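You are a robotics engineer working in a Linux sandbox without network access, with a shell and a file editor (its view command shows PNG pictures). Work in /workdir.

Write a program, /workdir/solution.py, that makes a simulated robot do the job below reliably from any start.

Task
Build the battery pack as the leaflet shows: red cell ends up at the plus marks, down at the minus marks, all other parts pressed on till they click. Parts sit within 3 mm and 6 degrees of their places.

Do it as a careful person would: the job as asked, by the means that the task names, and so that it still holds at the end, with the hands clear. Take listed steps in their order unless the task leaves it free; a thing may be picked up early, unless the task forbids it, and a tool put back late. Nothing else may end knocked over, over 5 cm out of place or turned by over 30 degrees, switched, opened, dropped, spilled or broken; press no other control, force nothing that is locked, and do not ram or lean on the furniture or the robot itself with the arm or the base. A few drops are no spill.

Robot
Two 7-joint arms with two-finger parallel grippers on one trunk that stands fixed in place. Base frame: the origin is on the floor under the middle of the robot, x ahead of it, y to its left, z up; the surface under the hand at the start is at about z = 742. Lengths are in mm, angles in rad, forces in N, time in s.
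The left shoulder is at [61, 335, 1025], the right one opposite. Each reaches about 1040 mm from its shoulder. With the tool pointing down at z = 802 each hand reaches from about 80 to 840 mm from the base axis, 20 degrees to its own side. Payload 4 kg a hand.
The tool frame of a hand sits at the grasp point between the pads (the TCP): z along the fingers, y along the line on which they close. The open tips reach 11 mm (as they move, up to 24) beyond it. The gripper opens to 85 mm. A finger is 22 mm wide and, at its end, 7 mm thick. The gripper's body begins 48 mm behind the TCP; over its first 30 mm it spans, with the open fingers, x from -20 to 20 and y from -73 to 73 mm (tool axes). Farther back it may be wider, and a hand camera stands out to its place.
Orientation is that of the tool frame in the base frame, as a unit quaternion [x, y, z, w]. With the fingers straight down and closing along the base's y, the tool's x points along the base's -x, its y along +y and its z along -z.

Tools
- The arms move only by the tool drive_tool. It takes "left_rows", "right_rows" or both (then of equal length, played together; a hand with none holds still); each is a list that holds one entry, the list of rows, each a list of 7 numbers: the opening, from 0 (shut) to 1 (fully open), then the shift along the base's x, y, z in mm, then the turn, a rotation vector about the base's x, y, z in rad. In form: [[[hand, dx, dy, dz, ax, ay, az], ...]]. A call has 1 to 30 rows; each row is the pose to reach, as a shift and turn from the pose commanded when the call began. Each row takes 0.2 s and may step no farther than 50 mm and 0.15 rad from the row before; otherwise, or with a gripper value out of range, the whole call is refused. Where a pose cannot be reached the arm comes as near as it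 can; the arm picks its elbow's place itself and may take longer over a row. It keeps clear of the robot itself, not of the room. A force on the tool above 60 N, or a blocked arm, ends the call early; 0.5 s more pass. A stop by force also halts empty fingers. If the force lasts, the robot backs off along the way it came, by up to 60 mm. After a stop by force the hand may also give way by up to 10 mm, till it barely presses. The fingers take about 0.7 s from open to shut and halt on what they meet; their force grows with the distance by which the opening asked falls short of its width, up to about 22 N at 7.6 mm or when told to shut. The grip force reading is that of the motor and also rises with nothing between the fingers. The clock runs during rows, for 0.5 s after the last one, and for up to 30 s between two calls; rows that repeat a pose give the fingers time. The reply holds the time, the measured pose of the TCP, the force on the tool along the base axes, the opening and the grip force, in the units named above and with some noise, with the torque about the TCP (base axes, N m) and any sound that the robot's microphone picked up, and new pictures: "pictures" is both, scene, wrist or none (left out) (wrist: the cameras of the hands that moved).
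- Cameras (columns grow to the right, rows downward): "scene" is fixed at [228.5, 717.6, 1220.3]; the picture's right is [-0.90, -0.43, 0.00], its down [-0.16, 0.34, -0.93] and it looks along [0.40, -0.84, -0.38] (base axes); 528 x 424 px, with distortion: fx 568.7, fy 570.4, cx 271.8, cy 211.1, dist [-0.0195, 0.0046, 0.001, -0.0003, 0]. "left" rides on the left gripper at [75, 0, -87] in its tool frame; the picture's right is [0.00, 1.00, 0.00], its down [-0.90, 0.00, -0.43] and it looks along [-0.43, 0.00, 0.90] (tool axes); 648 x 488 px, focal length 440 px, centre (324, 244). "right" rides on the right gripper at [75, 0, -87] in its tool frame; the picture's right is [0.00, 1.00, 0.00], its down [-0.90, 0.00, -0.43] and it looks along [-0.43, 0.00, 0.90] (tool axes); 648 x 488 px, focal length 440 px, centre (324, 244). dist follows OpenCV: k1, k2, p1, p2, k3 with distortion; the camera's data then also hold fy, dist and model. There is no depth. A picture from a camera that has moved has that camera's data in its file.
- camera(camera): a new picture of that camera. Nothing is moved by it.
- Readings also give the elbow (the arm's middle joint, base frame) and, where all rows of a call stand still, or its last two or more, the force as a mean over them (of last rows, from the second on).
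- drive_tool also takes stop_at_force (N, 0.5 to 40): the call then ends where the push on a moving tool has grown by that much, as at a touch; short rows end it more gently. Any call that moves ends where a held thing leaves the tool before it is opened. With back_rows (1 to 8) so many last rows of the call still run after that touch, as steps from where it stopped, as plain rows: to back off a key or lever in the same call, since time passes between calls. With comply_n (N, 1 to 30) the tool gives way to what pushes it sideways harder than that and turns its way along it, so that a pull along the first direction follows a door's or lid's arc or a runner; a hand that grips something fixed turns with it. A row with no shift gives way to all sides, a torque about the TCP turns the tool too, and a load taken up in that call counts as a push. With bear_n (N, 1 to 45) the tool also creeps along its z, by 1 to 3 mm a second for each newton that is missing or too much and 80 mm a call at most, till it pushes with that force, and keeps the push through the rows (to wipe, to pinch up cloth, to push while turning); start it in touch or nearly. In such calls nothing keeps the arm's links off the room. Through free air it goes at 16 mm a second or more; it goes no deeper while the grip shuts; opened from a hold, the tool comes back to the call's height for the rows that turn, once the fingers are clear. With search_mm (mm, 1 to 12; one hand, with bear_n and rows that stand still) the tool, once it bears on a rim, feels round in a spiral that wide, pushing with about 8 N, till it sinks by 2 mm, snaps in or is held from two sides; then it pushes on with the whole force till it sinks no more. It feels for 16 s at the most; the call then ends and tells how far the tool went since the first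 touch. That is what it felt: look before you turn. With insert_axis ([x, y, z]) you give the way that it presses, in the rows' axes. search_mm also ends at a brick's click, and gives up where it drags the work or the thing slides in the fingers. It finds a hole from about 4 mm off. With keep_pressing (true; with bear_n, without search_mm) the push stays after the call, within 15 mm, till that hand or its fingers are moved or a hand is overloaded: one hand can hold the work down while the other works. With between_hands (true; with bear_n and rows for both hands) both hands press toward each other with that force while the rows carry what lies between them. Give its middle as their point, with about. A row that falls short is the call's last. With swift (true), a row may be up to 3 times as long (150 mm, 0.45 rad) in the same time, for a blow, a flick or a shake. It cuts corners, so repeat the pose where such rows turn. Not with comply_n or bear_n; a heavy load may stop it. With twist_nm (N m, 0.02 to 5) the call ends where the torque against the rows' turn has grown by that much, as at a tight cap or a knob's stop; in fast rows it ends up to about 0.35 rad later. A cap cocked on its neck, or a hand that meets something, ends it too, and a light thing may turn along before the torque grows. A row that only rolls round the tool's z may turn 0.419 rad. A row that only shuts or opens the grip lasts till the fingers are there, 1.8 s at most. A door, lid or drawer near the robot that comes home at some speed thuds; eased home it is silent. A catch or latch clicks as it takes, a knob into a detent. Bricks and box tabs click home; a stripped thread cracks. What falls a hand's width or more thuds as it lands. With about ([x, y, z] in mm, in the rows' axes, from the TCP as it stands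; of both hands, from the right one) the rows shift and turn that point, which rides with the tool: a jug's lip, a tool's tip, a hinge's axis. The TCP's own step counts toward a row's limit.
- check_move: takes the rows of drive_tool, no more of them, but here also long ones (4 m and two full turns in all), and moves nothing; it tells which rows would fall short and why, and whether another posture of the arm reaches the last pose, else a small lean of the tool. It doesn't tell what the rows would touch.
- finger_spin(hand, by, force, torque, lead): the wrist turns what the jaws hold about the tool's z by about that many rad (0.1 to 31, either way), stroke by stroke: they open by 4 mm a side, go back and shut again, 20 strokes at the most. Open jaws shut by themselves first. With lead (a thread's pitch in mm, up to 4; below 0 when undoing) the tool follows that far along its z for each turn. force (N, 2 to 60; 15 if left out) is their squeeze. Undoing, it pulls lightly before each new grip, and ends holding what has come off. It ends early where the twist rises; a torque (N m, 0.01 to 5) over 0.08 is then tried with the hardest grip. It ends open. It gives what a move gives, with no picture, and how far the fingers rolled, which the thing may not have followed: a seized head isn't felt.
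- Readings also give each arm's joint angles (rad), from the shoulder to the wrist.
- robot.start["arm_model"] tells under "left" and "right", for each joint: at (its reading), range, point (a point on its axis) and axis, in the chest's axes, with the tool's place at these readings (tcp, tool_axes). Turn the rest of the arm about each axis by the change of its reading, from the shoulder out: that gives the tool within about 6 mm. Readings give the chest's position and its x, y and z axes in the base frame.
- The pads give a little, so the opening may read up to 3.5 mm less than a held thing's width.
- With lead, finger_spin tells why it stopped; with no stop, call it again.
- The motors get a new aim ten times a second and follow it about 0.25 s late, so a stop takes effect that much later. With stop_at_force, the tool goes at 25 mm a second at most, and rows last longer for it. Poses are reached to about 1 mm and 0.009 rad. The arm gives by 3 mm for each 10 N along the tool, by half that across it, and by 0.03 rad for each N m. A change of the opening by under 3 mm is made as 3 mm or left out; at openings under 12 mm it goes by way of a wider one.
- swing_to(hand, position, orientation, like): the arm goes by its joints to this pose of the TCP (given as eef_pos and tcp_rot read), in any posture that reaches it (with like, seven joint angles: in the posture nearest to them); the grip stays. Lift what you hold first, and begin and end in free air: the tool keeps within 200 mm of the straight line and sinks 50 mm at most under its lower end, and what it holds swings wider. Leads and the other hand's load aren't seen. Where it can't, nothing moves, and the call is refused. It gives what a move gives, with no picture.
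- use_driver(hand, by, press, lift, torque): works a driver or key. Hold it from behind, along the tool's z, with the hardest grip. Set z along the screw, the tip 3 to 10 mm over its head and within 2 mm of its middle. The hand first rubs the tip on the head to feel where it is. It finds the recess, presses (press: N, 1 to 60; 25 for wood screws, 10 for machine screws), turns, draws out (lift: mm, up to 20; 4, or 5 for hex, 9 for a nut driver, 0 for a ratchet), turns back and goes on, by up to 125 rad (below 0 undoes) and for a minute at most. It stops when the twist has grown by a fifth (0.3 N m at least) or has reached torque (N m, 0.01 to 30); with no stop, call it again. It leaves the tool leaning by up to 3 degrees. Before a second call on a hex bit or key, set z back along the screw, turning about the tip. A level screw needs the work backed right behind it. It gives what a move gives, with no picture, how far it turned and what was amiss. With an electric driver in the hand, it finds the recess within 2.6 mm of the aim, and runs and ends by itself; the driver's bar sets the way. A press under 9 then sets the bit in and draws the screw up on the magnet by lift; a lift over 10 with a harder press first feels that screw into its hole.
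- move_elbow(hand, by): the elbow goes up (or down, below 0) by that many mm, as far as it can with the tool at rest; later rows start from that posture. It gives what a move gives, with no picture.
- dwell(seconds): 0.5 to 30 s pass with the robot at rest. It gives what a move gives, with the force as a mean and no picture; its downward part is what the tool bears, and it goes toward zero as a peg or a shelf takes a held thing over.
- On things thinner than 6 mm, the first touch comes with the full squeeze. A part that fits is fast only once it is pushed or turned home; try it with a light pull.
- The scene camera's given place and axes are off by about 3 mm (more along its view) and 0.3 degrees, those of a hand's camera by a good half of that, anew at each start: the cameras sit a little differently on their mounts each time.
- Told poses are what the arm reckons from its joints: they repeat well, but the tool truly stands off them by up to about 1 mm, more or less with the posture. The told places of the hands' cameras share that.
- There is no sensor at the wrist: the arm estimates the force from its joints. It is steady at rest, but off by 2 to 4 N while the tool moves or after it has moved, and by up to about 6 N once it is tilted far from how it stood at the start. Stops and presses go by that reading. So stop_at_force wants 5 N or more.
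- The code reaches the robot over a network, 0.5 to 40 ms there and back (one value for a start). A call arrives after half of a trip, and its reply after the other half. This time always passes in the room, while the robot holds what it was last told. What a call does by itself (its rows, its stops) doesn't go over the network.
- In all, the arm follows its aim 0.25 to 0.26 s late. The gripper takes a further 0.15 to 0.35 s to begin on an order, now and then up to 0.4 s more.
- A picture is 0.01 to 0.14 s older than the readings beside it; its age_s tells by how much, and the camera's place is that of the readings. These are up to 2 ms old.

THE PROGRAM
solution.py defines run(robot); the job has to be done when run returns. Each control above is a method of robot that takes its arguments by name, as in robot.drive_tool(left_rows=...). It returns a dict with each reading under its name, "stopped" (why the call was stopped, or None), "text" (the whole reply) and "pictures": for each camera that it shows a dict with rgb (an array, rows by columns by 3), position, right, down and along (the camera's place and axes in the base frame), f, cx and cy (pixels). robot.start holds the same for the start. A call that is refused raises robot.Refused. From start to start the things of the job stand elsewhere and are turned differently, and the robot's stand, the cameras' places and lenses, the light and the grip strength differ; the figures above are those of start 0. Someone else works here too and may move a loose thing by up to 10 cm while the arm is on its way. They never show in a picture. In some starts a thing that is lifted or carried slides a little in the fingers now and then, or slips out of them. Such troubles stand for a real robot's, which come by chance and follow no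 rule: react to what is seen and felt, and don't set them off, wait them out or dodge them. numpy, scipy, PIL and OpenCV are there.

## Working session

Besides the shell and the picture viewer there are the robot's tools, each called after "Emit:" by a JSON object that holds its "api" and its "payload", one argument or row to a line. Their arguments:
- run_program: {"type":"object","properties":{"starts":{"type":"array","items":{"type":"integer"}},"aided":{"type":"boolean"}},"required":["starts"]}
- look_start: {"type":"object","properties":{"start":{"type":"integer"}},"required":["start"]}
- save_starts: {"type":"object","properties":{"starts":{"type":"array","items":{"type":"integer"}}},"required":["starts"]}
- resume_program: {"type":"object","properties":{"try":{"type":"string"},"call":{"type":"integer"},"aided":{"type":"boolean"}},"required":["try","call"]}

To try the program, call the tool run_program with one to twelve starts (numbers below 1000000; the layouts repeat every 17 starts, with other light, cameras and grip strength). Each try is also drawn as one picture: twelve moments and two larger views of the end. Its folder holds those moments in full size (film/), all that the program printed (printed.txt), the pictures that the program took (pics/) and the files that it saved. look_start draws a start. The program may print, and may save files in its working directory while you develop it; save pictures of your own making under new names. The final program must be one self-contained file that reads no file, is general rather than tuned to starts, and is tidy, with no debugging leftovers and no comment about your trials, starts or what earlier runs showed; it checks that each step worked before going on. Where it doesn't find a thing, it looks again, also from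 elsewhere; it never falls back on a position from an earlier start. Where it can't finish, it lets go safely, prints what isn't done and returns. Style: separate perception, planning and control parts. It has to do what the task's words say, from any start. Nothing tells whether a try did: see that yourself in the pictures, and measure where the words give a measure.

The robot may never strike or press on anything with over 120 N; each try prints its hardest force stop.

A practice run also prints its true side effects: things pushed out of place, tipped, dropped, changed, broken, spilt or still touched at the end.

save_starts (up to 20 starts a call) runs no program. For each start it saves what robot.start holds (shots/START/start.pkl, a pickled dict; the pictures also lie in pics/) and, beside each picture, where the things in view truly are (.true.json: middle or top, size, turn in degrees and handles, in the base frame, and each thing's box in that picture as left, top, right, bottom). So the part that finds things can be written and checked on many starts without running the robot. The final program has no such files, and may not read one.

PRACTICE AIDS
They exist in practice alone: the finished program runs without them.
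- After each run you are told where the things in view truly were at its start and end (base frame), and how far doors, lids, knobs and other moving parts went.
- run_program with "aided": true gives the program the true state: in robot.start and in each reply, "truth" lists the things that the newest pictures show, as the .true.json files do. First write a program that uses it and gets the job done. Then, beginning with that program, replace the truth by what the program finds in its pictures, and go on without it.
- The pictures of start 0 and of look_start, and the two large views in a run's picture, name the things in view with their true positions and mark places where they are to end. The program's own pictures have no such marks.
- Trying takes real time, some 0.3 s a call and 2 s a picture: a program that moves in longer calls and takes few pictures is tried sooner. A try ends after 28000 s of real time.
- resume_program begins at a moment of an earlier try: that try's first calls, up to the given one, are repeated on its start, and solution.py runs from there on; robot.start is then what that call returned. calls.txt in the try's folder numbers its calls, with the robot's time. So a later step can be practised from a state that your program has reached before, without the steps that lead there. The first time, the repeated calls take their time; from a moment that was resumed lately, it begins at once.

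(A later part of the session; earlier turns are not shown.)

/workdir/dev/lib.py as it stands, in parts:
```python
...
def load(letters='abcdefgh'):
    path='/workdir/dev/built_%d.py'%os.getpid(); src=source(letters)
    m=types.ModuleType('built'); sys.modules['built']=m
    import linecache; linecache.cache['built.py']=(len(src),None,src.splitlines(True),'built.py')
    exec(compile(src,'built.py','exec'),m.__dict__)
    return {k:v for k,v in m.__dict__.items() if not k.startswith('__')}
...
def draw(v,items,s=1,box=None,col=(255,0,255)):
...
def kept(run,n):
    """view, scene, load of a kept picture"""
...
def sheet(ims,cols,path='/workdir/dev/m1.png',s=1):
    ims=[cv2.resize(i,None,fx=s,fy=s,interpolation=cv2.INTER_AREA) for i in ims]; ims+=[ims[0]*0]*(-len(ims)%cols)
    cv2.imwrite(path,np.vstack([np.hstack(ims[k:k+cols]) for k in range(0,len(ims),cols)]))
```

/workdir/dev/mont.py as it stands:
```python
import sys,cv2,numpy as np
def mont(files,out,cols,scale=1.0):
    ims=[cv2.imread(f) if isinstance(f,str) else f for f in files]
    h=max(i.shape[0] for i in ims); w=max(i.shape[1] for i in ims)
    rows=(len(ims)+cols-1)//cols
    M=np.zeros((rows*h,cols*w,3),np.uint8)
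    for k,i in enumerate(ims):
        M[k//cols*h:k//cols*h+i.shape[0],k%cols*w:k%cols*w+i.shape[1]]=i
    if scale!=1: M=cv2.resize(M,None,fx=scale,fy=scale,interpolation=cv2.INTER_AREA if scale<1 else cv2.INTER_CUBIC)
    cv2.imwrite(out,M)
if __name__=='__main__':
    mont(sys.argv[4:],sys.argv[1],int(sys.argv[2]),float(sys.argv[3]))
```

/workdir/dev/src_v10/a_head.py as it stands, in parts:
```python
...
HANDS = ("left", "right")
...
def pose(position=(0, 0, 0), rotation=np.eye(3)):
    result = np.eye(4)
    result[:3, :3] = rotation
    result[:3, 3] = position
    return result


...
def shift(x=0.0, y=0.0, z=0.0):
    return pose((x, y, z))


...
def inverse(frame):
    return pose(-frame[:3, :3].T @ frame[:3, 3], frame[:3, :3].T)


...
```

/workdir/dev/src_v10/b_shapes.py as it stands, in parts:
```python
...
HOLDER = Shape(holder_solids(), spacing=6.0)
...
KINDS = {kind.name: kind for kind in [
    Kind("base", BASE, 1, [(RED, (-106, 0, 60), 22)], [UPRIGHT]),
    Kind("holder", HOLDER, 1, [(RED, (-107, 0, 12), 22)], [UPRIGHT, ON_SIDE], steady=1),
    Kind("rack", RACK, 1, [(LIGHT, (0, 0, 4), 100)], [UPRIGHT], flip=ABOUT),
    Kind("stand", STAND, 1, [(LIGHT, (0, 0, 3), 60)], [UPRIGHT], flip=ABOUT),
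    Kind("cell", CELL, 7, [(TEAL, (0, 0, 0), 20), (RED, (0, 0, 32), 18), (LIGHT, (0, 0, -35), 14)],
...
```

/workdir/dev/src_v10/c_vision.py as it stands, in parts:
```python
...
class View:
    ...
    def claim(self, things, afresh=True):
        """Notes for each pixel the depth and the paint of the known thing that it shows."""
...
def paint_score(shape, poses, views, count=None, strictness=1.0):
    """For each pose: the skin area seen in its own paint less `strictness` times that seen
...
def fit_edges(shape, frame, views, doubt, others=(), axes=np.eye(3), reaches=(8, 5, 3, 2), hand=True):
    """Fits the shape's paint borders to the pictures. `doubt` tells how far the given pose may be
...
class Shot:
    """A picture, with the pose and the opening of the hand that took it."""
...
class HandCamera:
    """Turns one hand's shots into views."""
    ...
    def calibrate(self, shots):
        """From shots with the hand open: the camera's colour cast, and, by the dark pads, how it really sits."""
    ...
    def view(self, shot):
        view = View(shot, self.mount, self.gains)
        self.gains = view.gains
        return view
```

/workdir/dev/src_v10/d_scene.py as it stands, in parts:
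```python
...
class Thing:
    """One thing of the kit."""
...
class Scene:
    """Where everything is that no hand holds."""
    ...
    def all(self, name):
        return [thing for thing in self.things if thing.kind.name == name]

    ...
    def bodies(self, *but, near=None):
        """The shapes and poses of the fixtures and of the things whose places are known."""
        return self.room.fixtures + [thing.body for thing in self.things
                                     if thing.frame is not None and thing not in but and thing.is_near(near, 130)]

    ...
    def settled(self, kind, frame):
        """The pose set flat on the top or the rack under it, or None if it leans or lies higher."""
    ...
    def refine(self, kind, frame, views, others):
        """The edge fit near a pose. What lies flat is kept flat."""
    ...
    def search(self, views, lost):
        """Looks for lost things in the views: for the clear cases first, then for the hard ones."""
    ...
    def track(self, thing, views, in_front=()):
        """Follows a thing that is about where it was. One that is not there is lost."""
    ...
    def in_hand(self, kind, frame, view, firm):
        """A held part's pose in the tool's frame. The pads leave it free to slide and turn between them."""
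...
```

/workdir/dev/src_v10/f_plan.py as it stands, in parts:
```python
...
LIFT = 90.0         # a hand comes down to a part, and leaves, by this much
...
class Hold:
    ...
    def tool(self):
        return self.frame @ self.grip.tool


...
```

```bash
cd /workdir && sed -n 140,300p src/f_plan.py; cat src/g_rig.py
```

```text
    """Chooses hands, grips and, where one carry will not do, places to set a part down in between."""

    REGRASP = 12.0      # the cost of setting a part down and taking it anew
    SWIVELS = np.array([0.0, -0.6, 0.6])

    def __init__(self, arms, scene, joints):
        self.arms, self.scene, self.joints = arms, scene, joints
        self.setbacks = []      # the holds that have failed at the present seat
        self.random = np.random.default_rng(0)

    def postures(self, hand, tools):
        """The cost of coming down to each of some tool poses (infinite where the arm can't), and the swivel for it."""
        arm, costs = self.arms[hand], np.full((len(self.SWIVELS), len(tools)), np.inf)
        for cost, swivel in zip(costs, self.SWIVELS):
            (low, reached), (high, also) = arm.solve(tools, swivel), arm.solve(shift(z=LIFT) @ tools, swivel)
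            good = reached & also & (abs(high - low).max(axis=1) < 0.8)
            low, high = low[good], high[good]
            *there, on_the_way = (arm.room_left(joints, self.scene.room.fixtures)
                                  for joints in (arm.follow(high, -LIFT * UP), high, 0.8 * high + 0.2 * arm.hub))
            room = np.minimum(*there)
            cost[good] = (np.where(room > 8, 2 * ramp(room, 40, 8), np.inf) + 25 * (on_the_way < 5)
                          + 2 * ramp(high[:, 3], 0.7, 0.3)
                          + ramp(abs(low[:, 4]), 1.2, 2.2) + 3 * (low[:, 5] < 0) + 5 * abs(swivel)
                          + 0.15 * abs(low[:, 6] - self.joints(hand)[6]))
        return costs.min(axis=0), self.SWIVELS[costs.argmin(axis=0)]

    def relief(self, middle, bodies):
        return Relief(bodies, self.scene.room.floor(middle), middle - 280, middle + 280, 1.0, (1.5, 3, 5, 8, 12))

    def place(self, thing, frame, dodge=0.0):
        relief = self.relief(frame[:3, 3], self.scene.obstacles(thing))
        return Place(self, GRIPS[thing.kind.name], thing.kind.symmetry, frame, relief, dodge)

    def spots(self, thing):
        """Free places on the table on which a part may be set down."""
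        room, kind, others = self.scene.room, thing.kind, self.scene.obstacles(thing)
        relief = Relief(others, 0, GRID[0, 0], GRID[-1, -1] + 1, GRID_STEP, [0])
        free = GRID_STEP * cv2.distanceTransform(
            ((relief.heights == 0) & room.holds(GRID, 30)).astype(np.uint8), cv2.DIST_L2, 3)
        worth = np.minimum(free, 110) - 0.12 * np.linalg.norm((GRID - MIDDLE)[..., :2], axis=-1)
        ahead, left = GRID[..., 0], GRID[..., 1]
        worth[(ahead < 320) | (abs(ahead - room.mat_low[0]) < 30) | (left > room.mat_high[1] - 30)] = -np.inf
        for _ in range(4):
            spot = GRID.reshape(-1, 3)[worth.argmax()]
            worth[np.linalg.norm(GRID - spot, axis=-1) < 110] = -np.inf
            near = self.relief(spot, others)
            for rest in map(kind.resting, kind.rests[:kind.steady]):
                x, y, _ = carry(rest, kind.shape.centre[None])[0]
                for yaw in spins(1 if kind.symmetry == ROUND and abs(rest[2, 2]) > 0.9 else 12):
                    frame = pose(spot + room.floor(spot) * UP) @ yaw @ shift(-x, -y) @ rest
                    if free.ravel()[relief.cells(carry(frame, kind.shape.skin[0]))].min() > 15:
                        yield Place(self, GRIPS[kind.name], kind.symmetry, frame, near)

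    def seat_place(self, thing, seat):
        """A seat asks for a firm grip, and more of its pose than a place on the table does."""
        place = self.place(thing, self.scene.base.frame @ seat.frame, seat.dodge)
        place.costs = np.where([grip.firm for grip in place.grips] * len(HANDS), 2 * place.costs, np.inf)
        return place

    def direct(self, start, goal):
        """The cheapest single carry."""
        choice = (start.costs + goal.costs).argmin()
        return Move(start.hold(choice), goal.hold(choice), True, (start.costs + goal.costs)[choice])

    def roundabout(self, thing, start, goal):
        """The first carry of the cheapest way that leads over the table."""
        spots = list(self.spots(thing))
        if not spots:
            raise Trouble("there is no free place on the table")
        costs = np.array([spot.costs for spot in spots])
        onward = (costs + goal.costs).min(axis=1)
        for _ in range(2):
            onward = np.minimum(onward, (costs + (costs + onward[:, None]).min(axis=0)).min(axis=1) + self.REGRASP)
        totals = start.costs + costs + np.minimum(onward, HOPELESS)[:, None] + self.REGRASP
        spot, choice = np.unravel_index(totals.argmin(), totals.shape)
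        return Move(start.hold(choice), spots[spot].hold(choice), False, totals[spot, choice])

    def choose(self, seat):
        """The part that is easiest to bring to a seat, or one that is in the way on the base, and its next carry."""
        things = self.scene.known(seat.kind.name)
        in_the_way = [thing for thing in things if self.scene.over_base(carry(thing.frame, thing.kind.shape.corners))]
        things = in_the_way or things
        goal = self.seat_place(things[0], seat)
        if not np.isfinite(goal.costs).any():
            raise Trouble("no hand can get at its place")
        starts = [self.place(thing, thing.frame) for thing in things]
        moves = [self.direct(start, goal) for start in starts]
        if min(move.cost for move in moves) > 2 * self.REGRASP:
            moves = [min(move, self.roundabout(thing, start, goal), key=lambda way: way.cost)
                     for move, thing, start in zip(moves, things, starts)]
        return min(zip(things, moves), key=lambda pair: pair[1].cost)

    def aside(self, load):
        """Where to set down what a hand holds."""
        choices = GRIPS[load.thing.kind.name]
        choice = HANDS.index(load.hand) * len(choices) + choices.index(load.grip)
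        spot = min(self.spots(load.thing), key=lambda place: place.costs[choice], default=None)
        if spot is None or spot.costs[choice] > HOPELESS:
            raise Trouble("there is no free place on the table")
        return spot.hold(choice)

    def options(self, ways, symmetry, frame, bodies, busy=HANDS):
        """The ways to touch or look at a point among some bodies, cheapest first. A busy hand is preferred."""
        place = Place(self, ways, symmetry, frame, self.relief(frame[:3, 3], bodies))
        costs = place.costs + np.repeat([2.0 * (hand not in busy) for hand in HANDS], len(place.grips))
        return [place.hold(choice) for choice in np.argsort(costs) if np.isfinite(costs[choice])]

    def pressing(self, thing, frame, busy):
        """How to bring the shut fingertips down on a point of a part."""
        holds = self.options(PRESSES, ROUND, frame, self.scene.obstacles(thing), busy)
        if not holds:
            raise Trouble(f"no hand can get at the {thing.kind.name}")
        return holds[0]

    def shoving(self, thing):
        """Where the shut fingertips come down beside a part, and the level way on which they push it into the open."""
        middle, others = thing.middle, self.scene.obstacles(thing)
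        skin, relief = carry(thing.frame, thing.kind.shape.skin[0]), self.relief(middle, others)
        ways, upper = spins(24)[:, :3, 0], skin[skin[:, 2] > skin[:, 2].min() + 4]
        room = sum(relief.grade(np.array([pose(reach * way) for way in ways]), upper, 0) for reach in (4, 12, 25, 45))
        slimness = 1 - np.ptp(skin @ ways.T, axis=0) / (2 * thing.kind.shape.radius)
        worth = room + 4 * slimness + ways @ (MIDDLE - middle) / 40 + 2 * self.random.random(len(ways))
        height = max(skin[:, 2].max() - 7 - PRESS_GAP, TABLE_Z + 1)
        for way, gap in itertools.product(ways[np.argsort(-worth)][:15], (15, 28)):
            in_line = skin[abs((skin - middle) @ np.cross(way, UP)) < 12]
            start, stroke = middle + (((in_line - middle) @ way).min() - gap) * way, (gap + SHOVE) * way
            swept = [(shape, pose(-share * stroke) @ frame) for shape, frame in others for share in (0, 0.5, 1)]
            for hold in self.options(SHOVES, ROUND, shift(*start[:2], height), [thing.body, *swept]):
                arm = self.arms[hold.hand]
                high = arm.solve(shift(z=LIFT) @ hold.tool[None], hold.swivel)[0]
                if arm.room_left(arm.follow(arm.follow(high, -LIFT * UP), stroke), self.scene.room.fixtures)[0] > 8:
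                    return hold, stroke
        raise Trouble(f"no hand can get at the {thing.kind.name}")

    def handover(self, load, half_turn):
        """The holds of both hands with which a part is passed on in mid air, to be held by its other face."""
        facing = pose(MIDDLE + 320 * UP) @ turn("x", -90 if load.hand == "left" else 90)
        square = [grip for grip in GRIPS[load.thing.kind.name]
                  if grip.tool[2, 2] < -0.99 and abs((grip.tool - load.grip.tool)[0, 3]) > 55]
        for grip, spin in itertools.product(square, range(0, 360, 45)):
            frame = facing @ turn("z", spin)
            holds = (Hold(load.hand, load.grip, frame, grip.width + 30),
                     Hold(other(load.hand), grip, frame @ half_turn, grip.width + 30))
            ways = [self.arms[hold.hand].solve(np.array([hold.tool, hold.tool @ shift(z=-LIFT)])) for hold in holds]
            if all(reached.all() and np.ptp(joints, axis=0).max() < 0.8 for joints, reached in ways):
                return holds
        raise Trouble(f"the {load.thing.kind.name} can't be passed to the other hand")

    def viewpoints(self, point):
        """Hands and tool poses for a few views of a place on the table, from different sides."""
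        holds = self.options(LOOKS, 1, shift(*point[:2], TABLE_Z), self.scene.obstacles())
        for _ in range(4):
            if holds:
                yield holds[0].hand, shift(z=LIFT) @ holds[0].tool, holds[0].swivel
                holds = [hold for hold in holds if np.linalg.norm((hold.tool - holds[0].tool) @ (75, 0, -87, 1)) > 120]


# ======================================================================================
# Control: the robot's basic moves
# ======================================================================================

class Rig:
    """The robot, moved by absolute poses."""

    def __init__(self, robot):
        self.robot, self.reading = robot, dict(robot.start)
        self.aim = {hand: self.tool(hand) for hand in HANDS}
        self.opening = {hand: 1.0 for hand in HANDS}
        self.clicks = 0

    def tool(self, hand):
        return pose(self.reading[hand + "_eef_pos"],
                    Rotation.from_quat(self.reading[hand + "_tcp_rot"]).as_matrix())

    def joints(self, hand):
        return np.array(self.reading[hand + "_joint angles"])

    def width(self, hand):
        return self.reading[hand + "_width"]

    def force(self, hand):
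        return np.array(self.reading[hand + "_contact_force"])

    def call(self, control, **arguments):
        """Returns why the call was stopped, or None."""
        try:
            reply = control(**arguments)
        except self.robot.Refused as refusal:
            raise Refusal(f"the robot refused a move: {refusal}") from None
        self.reading.update(reply)
        self.clicks += bool(re.search("heard.*(snap|click)", reply["text"]))
        for contact in re.findall(".*leant on.*", reply["text"]):
            print(f"Warning: {contact}.")
        LOG('   ', control.__name__, reply['time_s'], reply['stopped'] or '', 'elbow', reply.get('right_elbow', [0, 0])[1], [l for l in reply['text'].split('\n') if ':' not in l or not l.startswith(('left', 'right', 'chest', 'time', 'stopped'))])
        return reply["stopped"]

    def drive(self, hand, *goals, width=None, step=45.0, **options):
        """Goes through some poses by straight lines. Returns why it stopped, or None."""
        if width is not None:
            self.opening[hand] = 0.0 if width <= 0 else min((width + 1.2) / 88, 1.0)
        start, rows = self.aim[hand], [np.zeros(6)]
        for goal in goals or [start]:
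            way = np.r_[(goal - start)[:3, 3], rotation_between(start, goal)]
            count = max(np.linalg.norm((way - rows[-1])[:3]) / step, np.linalg.norm((way - rows[-1])[3:]) / 0.1, 1)
            rows.extend(np.linspace(rows[-1], way, math.ceil(count) + 1)[1:])
        stopped = self.call(self.robot.drive_tool, **options,
                            **{hand + "_rows": [[[self.opening[hand], *row.tolist()] for row in rows[1:]]]})
        if not stopped:
            self.aim[hand] = goal
        elif "on the row's line" in stopped:
            along = unit((rows[-1] - rows[-2])[:3])
            self.aim[hand] = shift(*along * (along @ (self.tool(hand) - goal)[:3, 3])) @ goal
        else:
            self.aim[hand] = self.tool(hand)
        return stopped

    def swing(self, hand, goal, joints):
        """Goes by the joints to a pose. Returns why it stopped, or None."""
        stopped = self.call(self.robot.swing_to, hand=hand, position=goal[:3, 3].tolist(), like=joints.tolist(),
                            orientation=Rotation.from_matrix(goal[:3, :3]).as_quat().tolist())
        self.aim[hand] = self.tool(hand) if stopped else goal
        return stopped

    def shot(self, hand):
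        reply = self.robot.camera(camera=hand)
        picture = reply["pictures"][hand]
        self.last_shot, self.last_hand, self.truth = (picture, self.tool(hand), self.width(hand)), hand, reply.get('truth')  # DEV
        self.truths = getattr(self, 'truths', []) + [self.truth]  # DEV
        return Shot(picture, self.tool(hand), self.width(hand))
```

```bash
cd /workdir && ls runs/059_start1036/pics | head -30; cat runs/059_start1036/pics/$(ls runs/059_start1036/pics | grep json | sed -n 5p); echo; cat runs/059_start1036/pics/000_left.json; echo; head -25 runs/059_start1036/calls.txt; cat dev/d6.py; ls shots | wc -l; ls -d runs/*/survey.pkl | wc -l; df -h /workdir | tail -1
```

```text
000_left.json
000_left.png
000_right.json
000_right.png
000_scene.json
000_scene.png
004_left.json
004_left.png
006_left.json
006_left.png
010_left.json
010_left.png
017_right.json
017_right.png
019_right.json
019_right.png
022_right.json
022_right.png
024_right.json
024_right.png
028_right.json
028_right.png
036_right.json
036_right.png
038_right.json
038_right.png
044_right.json
044_right.png
052_left.json
052_left.png
{"position": [569.4, 27.5, 1158.6], "right": [-0.5748, 0.8183, -0.0001], "down": [0.7398, 0.5198, 0.4272], "along": [0.3496, 0.2456, -0.9041], "f": 439.8, "cx": 324.0, "cy": 244.0, "age_s": 0.091}
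{"position": [445.4, 156.3, 1123.9], "right": [-0.0013, 1.0, 0.0011], "down": [0.9016, 0.0007, 0.4325], "along": [0.4325, 0.0015, -0.9016], "f": 439.8, "cx": 324.0, "cy": 244.0, "age_s": 0.122}
1 3.0 s swing_to
2 5.3 s swing_to
3 5.3 s camera
4 8.4 s swing_to
5 8.4 s camera
6 11.1 s swing_to
7 13.6 s swing_to
8 13.7 s camera
9 16.1 s swing_to
10 18.5 s swing_to
11 20.7 s swing_to
12 22.9 s swing_to
13 22.9 s camera
14 25.5 s swing_to
15 25.5 s camera
16 28.5 s swing_to
17 28.5 s camera
18 30.4 s swing_to
19 30.4 s camera
20 45.2 s swing_to
21 46.7 s drive_tool
22 46.7 s camera
23 50.9 s drive_tool
24 52.2 s drive_tool
25 53.9 s drive_tool
"""scene check under made-up camera faults: python dev/d6.py seed layouts"""
from lib import *
from d1 import compare
sys.modules['built'].LOG=lambda *a:None
seed=int(sys.argv[1])
for s in map(int,sys.argv[2:]):
    r=np.random.default_rng(seed*1000+s)
    P={h:dict(warm=r.uniform(-.35,.35),gain=np.exp(r.uniform(-.3,.25)),blur=r.uniform(0,1.3),noise=r.uniform(0,4)) for h in HANDS}
    def spoil(rgb,h):
        p=P[h]; x=rgb*np.exp([p['warm']*.55,0,-p['warm']*.45])*p['gain']; x=np.where(rgb>250,255,x)
        x=cv2.GaussianBlur(x,(0,0),p['blur']+.01)+p['noise']*r.standard_normal(x.shape)
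        return x.clip(0,255).astype(np.uint8)
    views,th,cams=survey(s,spoil if seed else None); t0=time.time(); sc=Scene(views); sc.search(views,sc.things)
    lost=[t.kind.name for t in sc.things if t.frame is None]; out=[l for l in compare(sc,th) if not l.startswith('leaflet') or max(map(abs,map(float,l.split('[')[1][:-1].split())))>12]
    print('==',s,sc.room.mat_low,sc.room.mat_high,lost,round(time.time()-t0),(lost or out) and seed and [np.array([*p.values()]) for p in P.values()] or '')
    for l in out: print('   ',l)
    sys.stdout.flush()
158
70
/dev/vda        252G   12G   71G  14% /
```

Emit:
{"api": "save_starts", "payload": {
  "starts": [1036]
}}

```text
shots/1036: start.pkl, pics/000_scene.true.json, pics/000_right.true.json, pics/000_left.true.json
```

```bash
cd /workdir && cat > dev/rp.py <<'E'
"""views rebuilt from the pics of an unaided try"""
from lib import *
MOUNT={'left':(75.1,0,-88.5),'right':(75.1,0,-86.2)}
def shot_of(path,width):
    k=json.load(open(path[:-3]+'json')); k={a:(np.array(b) if isinstance(b,list) else b) for a,b in k.items()}
    k['rgb']=cv2.imread(path)[...,::-1].copy(); hand=path[:-4].split('_')[-1]
    c,s=np.cos(np.radians(25.48)),np.sin(np.radians(25.48))
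    R=Rotation.from_matrix(np.array([-c*k['down']-s*k['along'],k['right'],-s*k['down']+c*k['along']]).T).as_matrix()
    return hand,Shot(k,pose(k['position']-R@MOUNT[hand],R),width)
def first_survey(run):
    fs=sorted(glob.glob(glob.glob(f'/workdir/runs/{run}*')[0]+'/pics/*_[lr]*.png'))[:9]
    shots=[shot_of(f,85.2) for f in fs]; cams={h:HandCamera() for h in HANDS}
    for h in HANDS: cams[h].calibrate([s for o,s in shots if o==h])
    return [cams[h].view(s) for h,s in shots],cams
if __name__=='__main__':
    views,cams=first_survey('059_start1036'); sc=Scene(views); sc.search(views,sc.things)
    for f in glob.glob('/workdir/shots/1036/pics/*.true.json'):
        T=json.load(open(f)); T=T if isinstance(T,list) else T.get('things',T)
        for t in T:
            if 'holder' in t['name']: print(t)
    h=sc.all('holder')[0]; print(h.frame)
    sheet([draw(v,[h.body]) for v in views],3,s=.66)
E
python dev/rp.py
```

```text
found base [667. -71. 785.] up [-0. -0.  1.]
found holder [790. 126. 751.] up [0. 0. 1.]
found rack [673. 194. 752.] up [-0. -0.  1.]
found stand [ 775. -227.  750.] up [ 0. -0.  1.]
found cell [618. 103. 753.] up [ 0. -1. -0.]
found cell [758. 285. 751.] up [ 0.  1. -0.]
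found cell [736.  68. 777.] up [0. 0. 1.]
found cell [692. 168. 781.] up [-0.  0. -1.]
found cell [672. 216. 781.] up [ 0.  0. -1.]
found cell [592.  83. 777.] up [-0.  0.  1.]
found cell [632. 215. 781.] up [-0. -0. -1.]
found link [564. -38. 753.] up [ 0. -0.  1.]
found link [ 749. -124.  753.] up [-0.  0.  1.]
found link [ 467. -307.  751.] up [-0.  0.  1.]
found module [ 435. -149.  750.] up [-0. -0.  1.]
found fuse [ 705. -363.  747.] up [-0.    1.    0.03]
found cap [ 622. -293.  756.] up [ 0. -0.  1.]
{'name': 'upper cell holder', 'centre': [790.0, 125.0, 751.0], 'size': [242.0, 31.0, 18.0], 'yaw': -88.0, 'tilt': 0, 'foot_top_z': [742.0, 760.0], 'box': [113, 217, 170, 325]}
{'name': 'upper cell holder', 'centre': [790.0, 125.0, 751.0], 'size': [242.0, 31.0, 18.0], 'yaw': -88.0, 'tilt': 0, 'foot_top_z': [742.0, 760.0], 'box': [583, 386, 648, 417]}
{'name': 'upper cell holder', 'centre': [790.0, 125.0, 751.0], 'size': [242.0, 31.0, 18.0], 'yaw': -88.0, 'tilt': 0, 'foot_top_z': [742.0, 760.0], 'box': [187, 361, 409, 398]}
[[  0.03   1.    -0.   789.91]
 [ -1.     0.03   0.   125.81]
 [  0.     0.     1.   741.96]
 [  0.     0.     0.     1.  ]]
```

```bash
cd /workdir && cat > dev/rp1.py <<'E'
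from rp import *
views,cams=first_survey('059_start1036'); sc=Scene(views); sc.search(views,sc.things)
pickle.dump(([(t.kind.name,t.frame) for t in sc.things],{h:(c.gains,c.mount) for h,c in cams.items()}),open('data/rp1036.pkl','wb'))
h=sc.all('holder')[0]; P='runs/059_start1036/pics/'
for t in sc.all('cell'): sc.things.remove(t)
hand,s=shot_of(P+'220_left.png',45); v=cams[hand].view(s); sc.track(h,[v]); ims=[draw(v,[h.body])]
print(inverse(h.frame)@s.tool)
rel=inverse(shift(z=-LIFT)@s.tool)@h.frame
hand,s=shot_of(P+'227_left.png',31); v=cams[hand].view(s); f=sc.in_hand(h.kind,rel,v,False); ims.append(draw(v,[(HOLDER,v.tool@f)]))
print(s.tool, v.tool@f)
h.frame=sc.settled(h.kind,shift(z=-LIFT)@v.tool@f); print(h.frame)
for n in (240,244):
    hand,s=shot_of(P+f'{n}_right.png',45); v=cams[hand].view(s); sc.track(h,[v]); ims.append(draw(v,[h.body]))
sheet(ims,2)
E
python dev/rp1.py | grep -v ^found
```

```text
track holder [ 0.9 -0.9  0.1] [-0.1  0.1 -0. ] found 0.76 len 1945
[[  1.    -0.    -0.    -0.59]
 [ -0.    -0.97   0.26  -6.89]
 [ -0.    -0.26  -0.97 122.3 ]
 [  0.     0.     0.     1.  ]]
in hand holder [-0.1  2.   1.4] [-7.5 -0.9  0.2] found 0.27 len 2090
[[ -0.86  -0.49   0.13 454.03]
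 [ -0.5    0.83  -0.22  21.72]
 [  0.    -0.26  -0.97 862.97]
 [  0.     0.     0.     1.  ]] [[ -0.86   0.5    0.06 455.98]
 [ -0.5   -0.86  -0.12  16.78]
 [ -0.01  -0.13   0.99 828.77]
 [  0.     0.     0.     1.  ]]
NoneTraceback (most recent call last):
  File "/workdir/dev/rp1.py", line 13, in <module>
    hand,s=shot_of(P+f'{n}_right.png',45); v=cams[hand].view(s); sc.track(h,[v]); ims.append(draw(v,[h.body]))
                                                                 ~~~~~~~~^^^^^^^
  File "built.py", line 1017, in track
    kind, others = thing.kind, [*self.bodies(thing, near=thing.middle), *in_front]
                                                         ^^^^^^^^^^^^
  File "built.py", line 845, in middle
    return carry(self.frame, self.kind.shape.centre[None])[0]
           ~~~~~^^^^^^^^^^^^^^^^^^^^^^^^^^^^^^^^^^^^^^^^^^
  File "built.py", line 86, in carry
    return points @ np.swapaxes(frame[..., :3, :3], -1, -2) + frame[..., None, :3, 3]
                                ~~~~~^^^^^^^^^^^^^
TypeError: 'NoneType' object is not subscriptable
```

```bash
cd /workdir && cat > dev/rp1.py <<'E'
from rp import *
views,cams=first_survey('059_start1036'); sc=Scene(views); things,_=pickle.load(open('data/rp1036.pkl','rb'))
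sc.things=[Thing(KINDS[n],f) for n,f in things if n!='cell']; sc.base=sc.things[0]
h=sc.all('holder')[0]; P='runs/059_start1036/pics/'
hand,s=shot_of(P+'220_left.png',45); v=cams[hand].view(s); sc.track(h,[v]); ims=[draw(v,[h.body])]
rel=inverse(shift(z=-LIFT)@s.tool)@h.frame
hand,s=shot_of(P+'227_left.png',31); v=cams[hand].view(s); sc.things.remove(h); f=sc.in_hand(h.kind,rel,v,False); ims.append(draw(v,[(HOLDER,v.tool@f)]))
sc.things.append(h)
T=shift(z=-LIFT)@v.tool@rel; T=sc.settled(h.kind,T); print(T)
for n in (240,244):
    hand,s=shot_of(P+f'{n}_right.png',45); v=cams[hand].view(s); h.frame=T
    sc.track(h,[v]); ims.append(draw(v,[(HOLDER,T if h.frame is None else h.frame)]))
sheet(ims,2)
E
python dev/rp1.py | grep -v ^found
```

```text
track holder [ 0.9 -0.9  0.1] [-0.1  0.1 -0. ] found 0.76 len 1945
in hand holder [-0.1  2.   1.4] [-7.5 -0.9  0.2] found 0.27 len 2090
[[ -0.86   0.5    0.   456.75]
 [ -0.5   -0.86   0.    15.33]
 [  0.    -0.     1.   740.1 ]
 [  0.     0.     0.     1.  ]]
track holder [-7.8 -2.2 -0. ] [ 0.  -0.1  0.1] found 0.50 len 2075
track holder [-7.5 -2.6 -0. ] [ 0.  -0.1  0.1] found 0.54 len 1975
```

View /workdir/dev/m1.png

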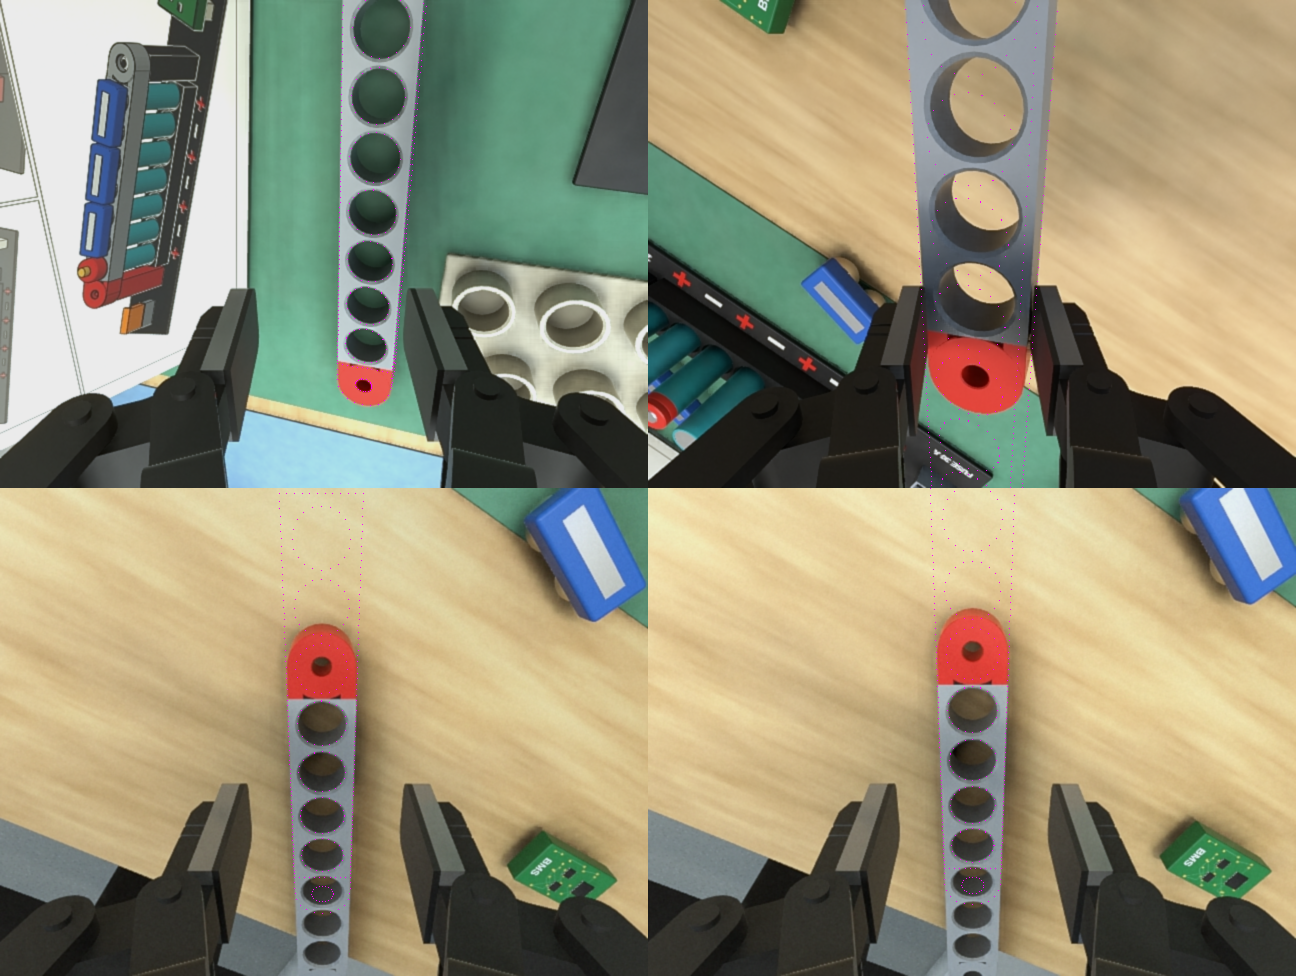

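```bash
cd /workdir; for r in 044 054 056 057; do echo $r $(ls -d runs/${r}_* | wc -l) $(ls runs/${r}_*/view*.pkl 2>/dev/null | wc -l); done; sed -n '/def LOG/,/^# ====/p' src/a_head.py; cat runs/05[46]_*/log.txt | grep "^track base\|track base" | sed 's/.*found //' | awk '{print int($1*10)/10}' | sort | uniq -c; echo holder; cat runs/05[467]_*/log.txt | grep "track holder" | sed 's/.*found //' | awk '{print int($1*10)/10}' | sort | uniq -c; echo inhand; cat runs/05[467]_*/log.txt | grep "in hand holder" | sed 's/.*found //' | awk '{print int($1*10)/10}' | sort | uniq -c
```

```text
044 6 381
054 8 526
056 10 642
057 8 832
def LOG(*words):
    with open('log.txt', 'a') as file:
        print(*words, file=file)


def KEEP(builder, view, count=[0]):
    import pickle
    count[0] += 1
    LOG('VIEW', count[0])
    pickle.dump({'shot': builder.rig.last_shot, 'mount': {h: c.mount for h, c in builder.cameras.items()}, 'gains': view.gains, 'start': {k: builder.rig.robot.start[k] for k in ('arm_model', 'chest position', 'chest axes')}, 'hand': builder.rig.last_hand, 'truth': builder.rig.truth,
                 'things': [(t.kind.name, t.frame) for t in builder.scene.things], 'seated': [(s.kind.name, s.frame) for s in SEATS if s in builder.scene.seated],
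                 'room': (builder.scene.room.mat_low, builder.scene.room.mat_high, builder.scene.room.fixtures[2][1]),
                 'load': builder.load and (builder.load.thing.kind.name, builder.load.frame)}, open('view%03d.pkl' % count[0], 'wb'))
    return view


# ======================================================================================
      8 0.4
     35 0.5
     28 0.6
     84 0.7
    340 0.8
    300 0.9
holder
      1 0.6
     12 0.7
     44 0.8
     44 0.9
      2 1
inhand
      5 0.6
     19 0.7
     29 0.8
      1 0.9
```

```bash
cd /workdir && cat > dev/al.py <<'E'
"""merits of the true pose and of its shifts by whole holes, in kept views"""
from lib import *
import re
sys.modules['built'].LOG=lambda *a:None
out=[]
for d in sys.argv[2:]:
    L=open(d+'/log.txt').read().split('VIEW ')[1:]
    for part in L:
        n=int(part.split()[0]); lines=[l for l in part.split('\n')[1:4]]
        names=[k for k in ('base','holder') if any(l.startswith('track '+k) for l in lines[:2])]
        inh=lines[0].startswith('in hand holder')
        if not names and not inh: continue
        try: v,sc,load=kept(os.path.basename(d),n)
        except Exception as e: continue
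        front=[]
        if load:
            f=sc.in_hand(load[0],load[1],v,True); front=[(load[0].shape,v.tool@f)]
        for k in names+['held']*inh:
            if k=='held':
                others=sc.bodies(near=front[0][1][:3,3]); shape=HOLDER
                fitter=lambda T:fit_edges(HOLDER,T,[v],[1.5,.3,1.5,.1,1.5/HOLDER.radius,.004],others,v.tool[:3,:3],(14,7,4,2)); T=front[0][1]
            else:
                t=sc.all(k)[0]
                if t.frame is None: continue
                others=[*sc.bodies(t,near=t.middle),*front]; shape=t.kind.shape; T=t.frame
                fitter=lambda T:sc.refine(t.kind,T,[v],others)
            v.claim(others); f0=fitter(T); row=[]
            for h in range(-4,5):
                f=fitter(f0.frame@shift(26*h)) if h else f0
                s,a=paint_score(shape,f.frame[None],[v]); row.append((f.found,f.length,f.merit,s[0]/(a[0]+50),a[0]))
            out.append((os.path.basename(d),n,k,np.array(row)))
    pickle.dump(out,open(sys.argv[1],'wb'))
E
(OMP_NUM_THREADS=1 timeout 560 python dev/al.py data/al0.pkl runs/054_* runs/057_start70[0-3] &  OMP_NUM_THREADS=1 timeout 560 python dev/al.py data/al1.pkl runs/056_* runs/057_start70[4-7]; wait) 2>&1 | tail -5
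cat > dev/al2.py <<'E'
import pickle,numpy as np
np.set_printoptions(suppress=True,linewidth=170,precision=2)
R=sum((pickle.load(open(f'/workdir/data/al{i}.pkl','rb')) for i in (0,1)),[])
for k in ('base','holder','held'):
    S=[r for r in R if r[2]==k]; A=np.array([r[3] for r in S]); print(k,len(S))
    for name,M in (('merit',A[:,:,2]),('paint',A[:,:,3]),('sum',A[:,:,2]+.3*A[:,:,3])):
        D=M[:,4:5]-M; D=np.delete(D,4,1)
        print(' ',name,'lead over best alias: pct 0,1,5,25,50',np.percentile(D.min(1),[0,1,5,25,50]),' median by shift',np.median(D,0))
    print('  alias found>0.75:',(np.delete(A[:,:,0],4,1)>.75).mean(0),' <0.35:',(np.delete(A[:,:,0],4,1)<.35).mean(0))
    D=(A[:,4:5,2]-np.delete(A[:,:,2],4,1)).min(1)
    for i in np.argsort(D)[:6]: print('   ',S[i][0],S[i][1],A[i,:,2],A[i,:,3],A[i,4,1])
E
python dev/al2.py
```

```text
base 180
  merit lead over best alias: pct 0,1,5,25,50 [-0.08 -0.05 -0.01  0.08  0.16]  median by shift [0.28 0.33 0.2  0.3  0.32 0.23 0.43 0.39]
  paint lead over best alias: pct 0,1,5,25,50 [-0.53 -0.34 -0.1   0.16  0.32]  median by shift [0.65 0.92 0.42 0.81 0.73 0.62 1.04 0.95]
  sum lead over best alias: pct 0,1,5,25,50 [-0.06 -0.04 -0.    0.16  0.29]  median by shift [0.49 0.61 0.33 0.56 0.56 0.4  0.72 0.66]
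  alias found>0.75: [0.2  0.03 0.27 0.02 0.02 0.21 0.   0.05]  <0.35: [0.21 0.21 0.15 0.15 0.17 0.12 0.25 0.23]
    054_start606 27 [0.87 0.71 0.83 0.59 0.78 0.51 0.74 0.45 0.63] [ 0.21 -0.31  0.73 -0.2   0.66 -0.33  0.52 -0.26  0.  ] 3400.0
    054_start606 23 [0.82 0.59 0.74 0.49 0.77 0.48 0.76 0.39 0.43] [ 0.71 -0.22  0.52 -0.34  0.78 -0.21  0.2  -0.42  0.48] 3185.0
    056_start632 30 [0.88 0.73 0.82 0.59 0.83 0.52 0.79 0.48 0.61] [ 0.43 -0.32  0.74 -0.21  0.64 -0.35  0.36 -0.28 -0.01] 3370.0
    054_start607 33 [0.84 0.4  0.91 0.36 0.86 0.33 0.64 0.26 0.29] [ 0.06 -0.64  0.18 -0.63  0.34 -0.47 -0.38 -0.58 -0.25] 1680.0
    054_start607 32 [0.85 0.58 0.84 0.55 0.8  0.51 0.75 0.5  0.54] [ 0.21 -0.41  0.35 -0.37  0.51 -0.21 -0.06 -0.41 -0.29] 1370.0
    054_start606 22 [0.85 0.57 0.88 0.56 0.86 0.46 0.61 0.42 0.44] [ 0.74 -0.08  0.82 -0.17  0.84 -0.11 -0.13 -0.4  -0.12] 2710.0
holder 4
  merit lead over best alias: pct 0,1,5,25,50 [0.06 0.06 0.06 0.08 0.09]  median by shift [0.2  0.15 0.12 0.1  0.17 0.27 0.32 0.39]
  paint lead over best alias: pct 0,1,5,25,50 [0.1  0.11 0.11 0.16 0.25]  median by shift [0.47 0.32 0.27 0.28 0.7  0.95 1.06 1.22]
  sum lead over best alias: pct 0,1,5,25,50 [0.09 0.09 0.1  0.13 0.18]  median by shift [0.34 0.25 0.2  0.18 0.33 0.52 0.64 0.76]
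  alias found>0.75: [0.75 0.75 0.75 0.75 0.75 0.25 0.25 0.25]  <0.35: [0. 0. 0. 0. 0. 0. 0. 0.]
    054_start607 31 [0.84 0.87 0.89 0.89 0.95 0.73 0.59 0.54 0.47] [ 0.76  0.8   0.83  0.86  0.97  0.24 -0.11 -0.1  -0.28] 1940.0
    054_start606 29 [0.55 0.61 0.65 0.72 0.92 0.83 0.82 0.78 0.74] [ 0.17  0.38  0.37  0.01  0.97  0.24 -0.   -0.15 -0.33] 2005.0
    056_start631 29 [0.77 0.82 0.86 0.89 0.98 0.81 0.64 0.53 0.43] [ 0.52  0.64  0.72  0.76  0.94  0.66  0.24 -0.09 -0.23] 1680.0
    056_start632 32 [0.76 0.8  0.83 0.84 0.94 0.78 0.74 0.71 0.64] [ 0.44  0.62  0.64  0.59  0.97  0.29  0.04 -0.07 -0.23] 2235.0
held 8
  merit lead over best alias: pct 0,1,5,25,50 [-0.01 -0.01 -0.01 -0.    0.  ]  median by shift [0.12 0.12 0.02 0.   0.09 0.24 0.33 0.34]
  paint lead over best alias: pct 0,1,5,25,50 [-0.02 -0.02 -0.02 -0.01 -0.  ]  median by shift [0.19 0.19 0.09 0.   0.51 1.09 1.3  1.44]
  sum lead over best alias: pct 0,1,5,25,50 [-0. -0. -0.  0.  0.]  median by shift [0.17 0.16 0.05 0.   0.24 0.56 0.74 0.79]
  alias found>0.75: [0.12 0.38 0.5  0.75 0.38 0.   0.   0.  ]  <0.35: [0.12 0.   0.   0.   0.   0.   0.   0.  ]
    056_start632 34 [0.74 0.78 0.86 0.86 0.85 0.76 0.61 0.5  0.45] [ 0.63  0.56  0.7   0.78  0.78  0.25 -0.37 -0.56 -0.68] 2160.0
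    054_start607 33 [0.72 0.74 0.72 0.77 0.76 0.7  0.59 0.54 0.54] [ 0.64  0.72  0.8   0.92  0.92  0.4  -0.38 -0.57 -0.67] 2205.0
    054_start606 30 [0.73 0.71 0.81 0.82 0.82 0.67 0.58 0.45 0.41] [ 0.45  0.47  0.63  0.61  0.62 -0.17 -0.38 -0.61 -0.8 ] 2135.0
    054_start606 31 [0.74 0.75 0.87 0.87 0.87 0.73 0.63 0.51 0.44] [ 0.46  0.51  0.59  0.63  0.65 -0.15 -0.38 -0.6  -0.73] 2200.0
    056_start632 33 [0.73 0.75 0.83 0.82 0.83 0.73 0.56 0.47 0.41] [ 0.71  0.63  0.72  0.82  0.83  0.38 -0.35 -0.53 -0.68] 2140.0
    054_start607 32 [0.64 0.68 0.71 0.8  0.8  0.7  0.55 0.5  0.52] [ 0.7   0.72  0.82  0.91  0.9   0.4  -0.4  -0.55 -0.66] 2205.0
```

```bash
cd /workdir && cat > dev/al.py <<'E'
"""paint scores of the true pose and of its shifts by whole holes, in kept views"""
from lib import *
sys.modules['built'].LOG=lambda *a:None
out=[]; SH=np.array([shift(26*h) for h in range(-8,9)])
for d in sys.argv[2:]:
    L=open(d+'/log.txt').read().split('VIEW ')[1:]
    for i,part in enumerate(L):
        n=int(part.split()[0]); lines=[l for l in part.split('\n')[1:4]]
        names=[k for k in ('base','holder') if any(l.startswith('track '+k) for l in lines[:2])]
        inh=lines[0].startswith('in hand holder')
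        if not names and not inh: continue
        if names==['base'] and not inh and n%3: continue
        v,sc,load=kept(os.path.basename(d),n)
        front=[]
        if load:
            f=sc.in_hand(load[0],load[1],v,True); front=[(load[0].shape,v.tool@f)]
        for k in names+['held']*inh:
            if k=='held':
                others=sc.bodies(near=front[0][1][:3,3]); shape=HOLDER; T=front[0][1]; found=1
            else:
                t=sc.all(k)[0]
                if t.frame is None: continue
                others=[*sc.bodies(t,near=t.middle),*front]; shape=t.kind.shape
                f=sc.refine(t.kind,t.frame,[v],others); T=f.frame; found=f.found
            v.claim(others); s,a=paint_score(shape,T@SH,[v])
            out.append((os.path.basename(d),n,k,found,s,a))
    pickle.dump(out,open(sys.argv[1],'wb'))
E
export OMP_NUM_THREADS=1 OPENBLAS_NUM_THREADS=1; time (timeout 570 python dev/al.py data/al0.pkl runs/054_* runs/057_start70[0-3] & timeout 570 python dev/al.py data/al1.pkl runs/056_* runs/057_start70[4-7]; wait) 2>&1 | tail -5
```

```text
real	9m30.027s
user	17m39.506s
sys	0m45.245s
```

```bash
cd /workdir && cat > dev/al2.py <<'E'
import pickle,numpy as np
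np.set_printoptions(suppress=True,linewidth=190,precision=2)
R=sum((pickle.load(open(f'/workdir/data/al{i}.pkl','rb')) for i in (0,1)),[])
for k in ('base','holder','held'):
    S=[r for r in R if r[2]==k and r[3]>.35]; s=np.array([r[4] for r in S]); a=np.array([r[5] for r in S]); print(k,len(S),len({r[0] for r in S}))
    for name,M in (('raw',s),('wrong',(s-a)/2),('ratio',s/(a+50))):
        def gain(c): return (M[:,c-4:c+5].max(1)-M[:,c])/(1 if name=='ratio' else a[:,c]+200)
        print(' ',name,'false gain pct 50,90,99,100',np.percentile(gain(8),[50,90,99,100]))
        for c in (4,5,6,7,9,10,11,12): print('      prior off',c-8,np.percentile(gain(c),[5,25,50]),end='')
        print()
    g=(s[:,4:13].max(1)-s[:,8])/(a[:,8]+200)
    for i in np.argsort(-g)[:4]: print('   ',S[i][0],S[i][1],round(S[i][3],2),s[i,4:13].round(),a[i,4:13].round())
E
python dev/al2.py
```

```text
base 393 23
  raw false gain pct 50,90,99,100 [0.   0.   0.29 0.55]
      prior off -4 [0.22 0.69 0.9 ]      prior off -3 [0.73 0.92 1.04]      prior off -2 [0.1  0.4  0.58]      prior off -1 [0.5  0.71 0.87]      prior off 1 [0.38 0.56 0.72]      prior off 2 [0.18 0.38 0.58]      prior off 3 [0.62 0.78 0.95]      prior off 4 [0.37 0.67 0.88]
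  wrong false gain pct 50,90,99,100 [0.   0.08 0.46 0.62]
      prior off -4 [0.03 0.14 0.29]      prior off -3 [0.2  0.3  0.44]      prior off -2 [0.02 0.1  0.19]      prior off -1 [0.18 0.3  0.42]      prior off 1 [0.19 0.3  0.39]      prior off 2 [0.08 0.19 0.33]      prior off 3 [0.31 0.42 0.5 ]      prior off 4 [0.11 0.34 0.46]
  ratio false gain pct 50,90,99,100 [0.   0.   0.31 0.57]
      prior off -4 [0.13 0.37 0.7 ]      prior off -3 [0.52 0.77 0.95]      prior off -2 [0.07 0.24 0.45]      prior off -1 [0.42 0.62 0.87]      prior off 1 [0.39 0.6  0.77]      prior off 2 [0.14 0.4  0.63]      prior off 3 [0.61 0.88 1.03]      prior off 4 [0.34 0.7  0.89]
    057_start705 12 0.79 [-2971. -2387.   -68.     3.   708.   920.  1527.  1116.   127.] [4093. 3518. 1344. 1228. 1284. 2159. 2663. 2253.  675.]
    054_start606 15 0.73 [    0.     0. -3119. -2756.  -921. -1846.   795.  -805.   141.] [   0.    0. 4384. 4130. 4292. 3451. 2146. 2011. 1759.]
    056_start631 51 0.71 [    0. -1623. -1681. -2011.  -933. -2801. -3042. -2637. -2350.] [   0. 1781. 2136. 2830. 2813. 3268. 3688. 3105. 3066.]
    056_start639 51 0.59 [    0.     0. -1136. -2145.  -877. -2825. -3237. -2530. -2155.] [   0.    0. 1809. 2886. 2842. 3355. 3957. 3088. 2958.]
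holder 60 23
  raw false gain pct 50,90,99,100 [0.   0.   0.04 0.05]
      prior off -4 [0.74 0.84 1.2 ]      prior off -3 [0.49 0.54 0.94]      prior off -2 [0.31 0.35 0.75]      prior off -1 [0.13 0.2  0.49]      prior off 1 [0.2  0.44 0.49]      prior off 2 [0.17 0.6  0.73]      prior off 3 [0.29 0.69 0.88]      prior off 4 [0.39 0.79 1.06]
  wrong false gain pct 50,90,99,100 [0.   0.02 0.1  0.13]
      prior off -4 [0.03 0.1  0.18]      prior off -3 [0.02 0.08 0.14]      prior off -2 [0.05 0.07 0.14]      prior off -1 [0.04 0.06 0.14]      prior off 1 [0.18 0.28 0.33]      prior off 2 [0.16 0.35 0.42]      prior off 3 [0.2  0.4  0.47]      prior off 4 [0.28 0.45 0.52]
  ratio false gain pct 50,90,99,100 [0.   0.   0.05 0.05]
      prior off -4 [0.18 0.27 0.6 ]      prior off -3 [0.09 0.21 0.49]      prior off -2 [0.05 0.17 0.34]      prior off -1 [0.08 0.13 0.32]      prior off 1 [0.35 0.57 0.68]      prior off 2 [0.34 0.79 0.91]      prior off 3 [0.56 0.89 1.03]      prior off 4 [0.71 0.93 1.11]
    057_start705 19 0.87 [ 319.  595.  856.  918.  861.  861.  818.  485. -197.] [ 368.  629.  900.  955.  861.  861.  949. 1111. 1407.]
    057_start701 26 0.94 [ 34. 117. 293. 487. 837. 399. 557. 788. 877.] [  53.  299.  453.  646.  837. 1020. 1190. 1430. 1447.]
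    054_start608 11 0.83 [ 250.  387.  544.  739.  910.  651.  618. -220. -941.] [ 478.  675.  899. 1151. 1396. 1584. 1709. 2469. 2829.]
    054_start606 29 0.93 [ 170.  567.  622.   21. 2144.  487.   -9. -258. -489.] [1262. 1460. 1651. 2434. 2150. 1949. 1774. 1600. 1430.]
held 50 23
  raw false gain pct 50,90,99,100 [0.09 0.12 0.16 0.16]
      prior off -4 [0.2  0.25 0.3 ]      prior off -3 [0.05 0.1  0.12]      prior off -2 [0.   0.   0.04]      prior off -1 [0. 0. 0.]      prior off 1 [0.   0.4  0.47]      prior off 2 [0.28 0.79 0.86]      prior off 3 [0.57 0.99 1.06]      prior off 4 [0.68 1.1  1.17]
  wrong false gain pct 50,90,99,100 [0.   0.   0.02 0.02]
      prior off -4 [0.06 0.09 0.11]      prior off -3 [0.07 0.09 0.1 ]      prior off -2 [0.04 0.05 0.07]      prior off -1 [0.   0.   0.01]      prior off 1 [0.   0.19 0.22]      prior off 2 [0.17 0.53 0.59]      prior off 3 [0.46 0.62 0.66]      prior off 4 [0.5  0.69 0.71]
  ratio false gain pct 50,90,99,100 [0.   0.02 0.03 0.03]
      prior off -4 [0.14 0.19 0.24]      prior off -3 [0.15 0.18 0.2 ]      prior off -2 [0.07 0.09 0.15]      prior off -1 [0. 0. 0.]      prior off 1 [0.   0.44 0.51]      prior off 2 [0.3  1.06 1.22]      prior off 3 [0.93 1.25 1.39]      prior off 4 [1.   1.38 1.49]
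    054_start624 35 1 [ 618.  753.  890.  860.  734.  411. -524. -672. -713.] [ 768.  971. 1041.  892.  757.  810. 1353. 1148.  996.]
    056_start639 31 1 [ 490.  673.  811.  767.  673.  316. -607. -704. -689.] [ 743.  940.  994.  851.  736.  814. 1358. 1148.  976.]
    056_start639 30 1 [ 540.  688.  820.  794.  683.  356. -585. -688. -646.] [ 773.  955.  995.  882.  752.  820. 1339. 1131.  932.]
    054_start611 38 1 [ 612.  757.  837.  797.  714.  327. -586. -681. -705.] [ 784.  971.  995.  866.  762.  815. 1368. 1164.  993.]
```

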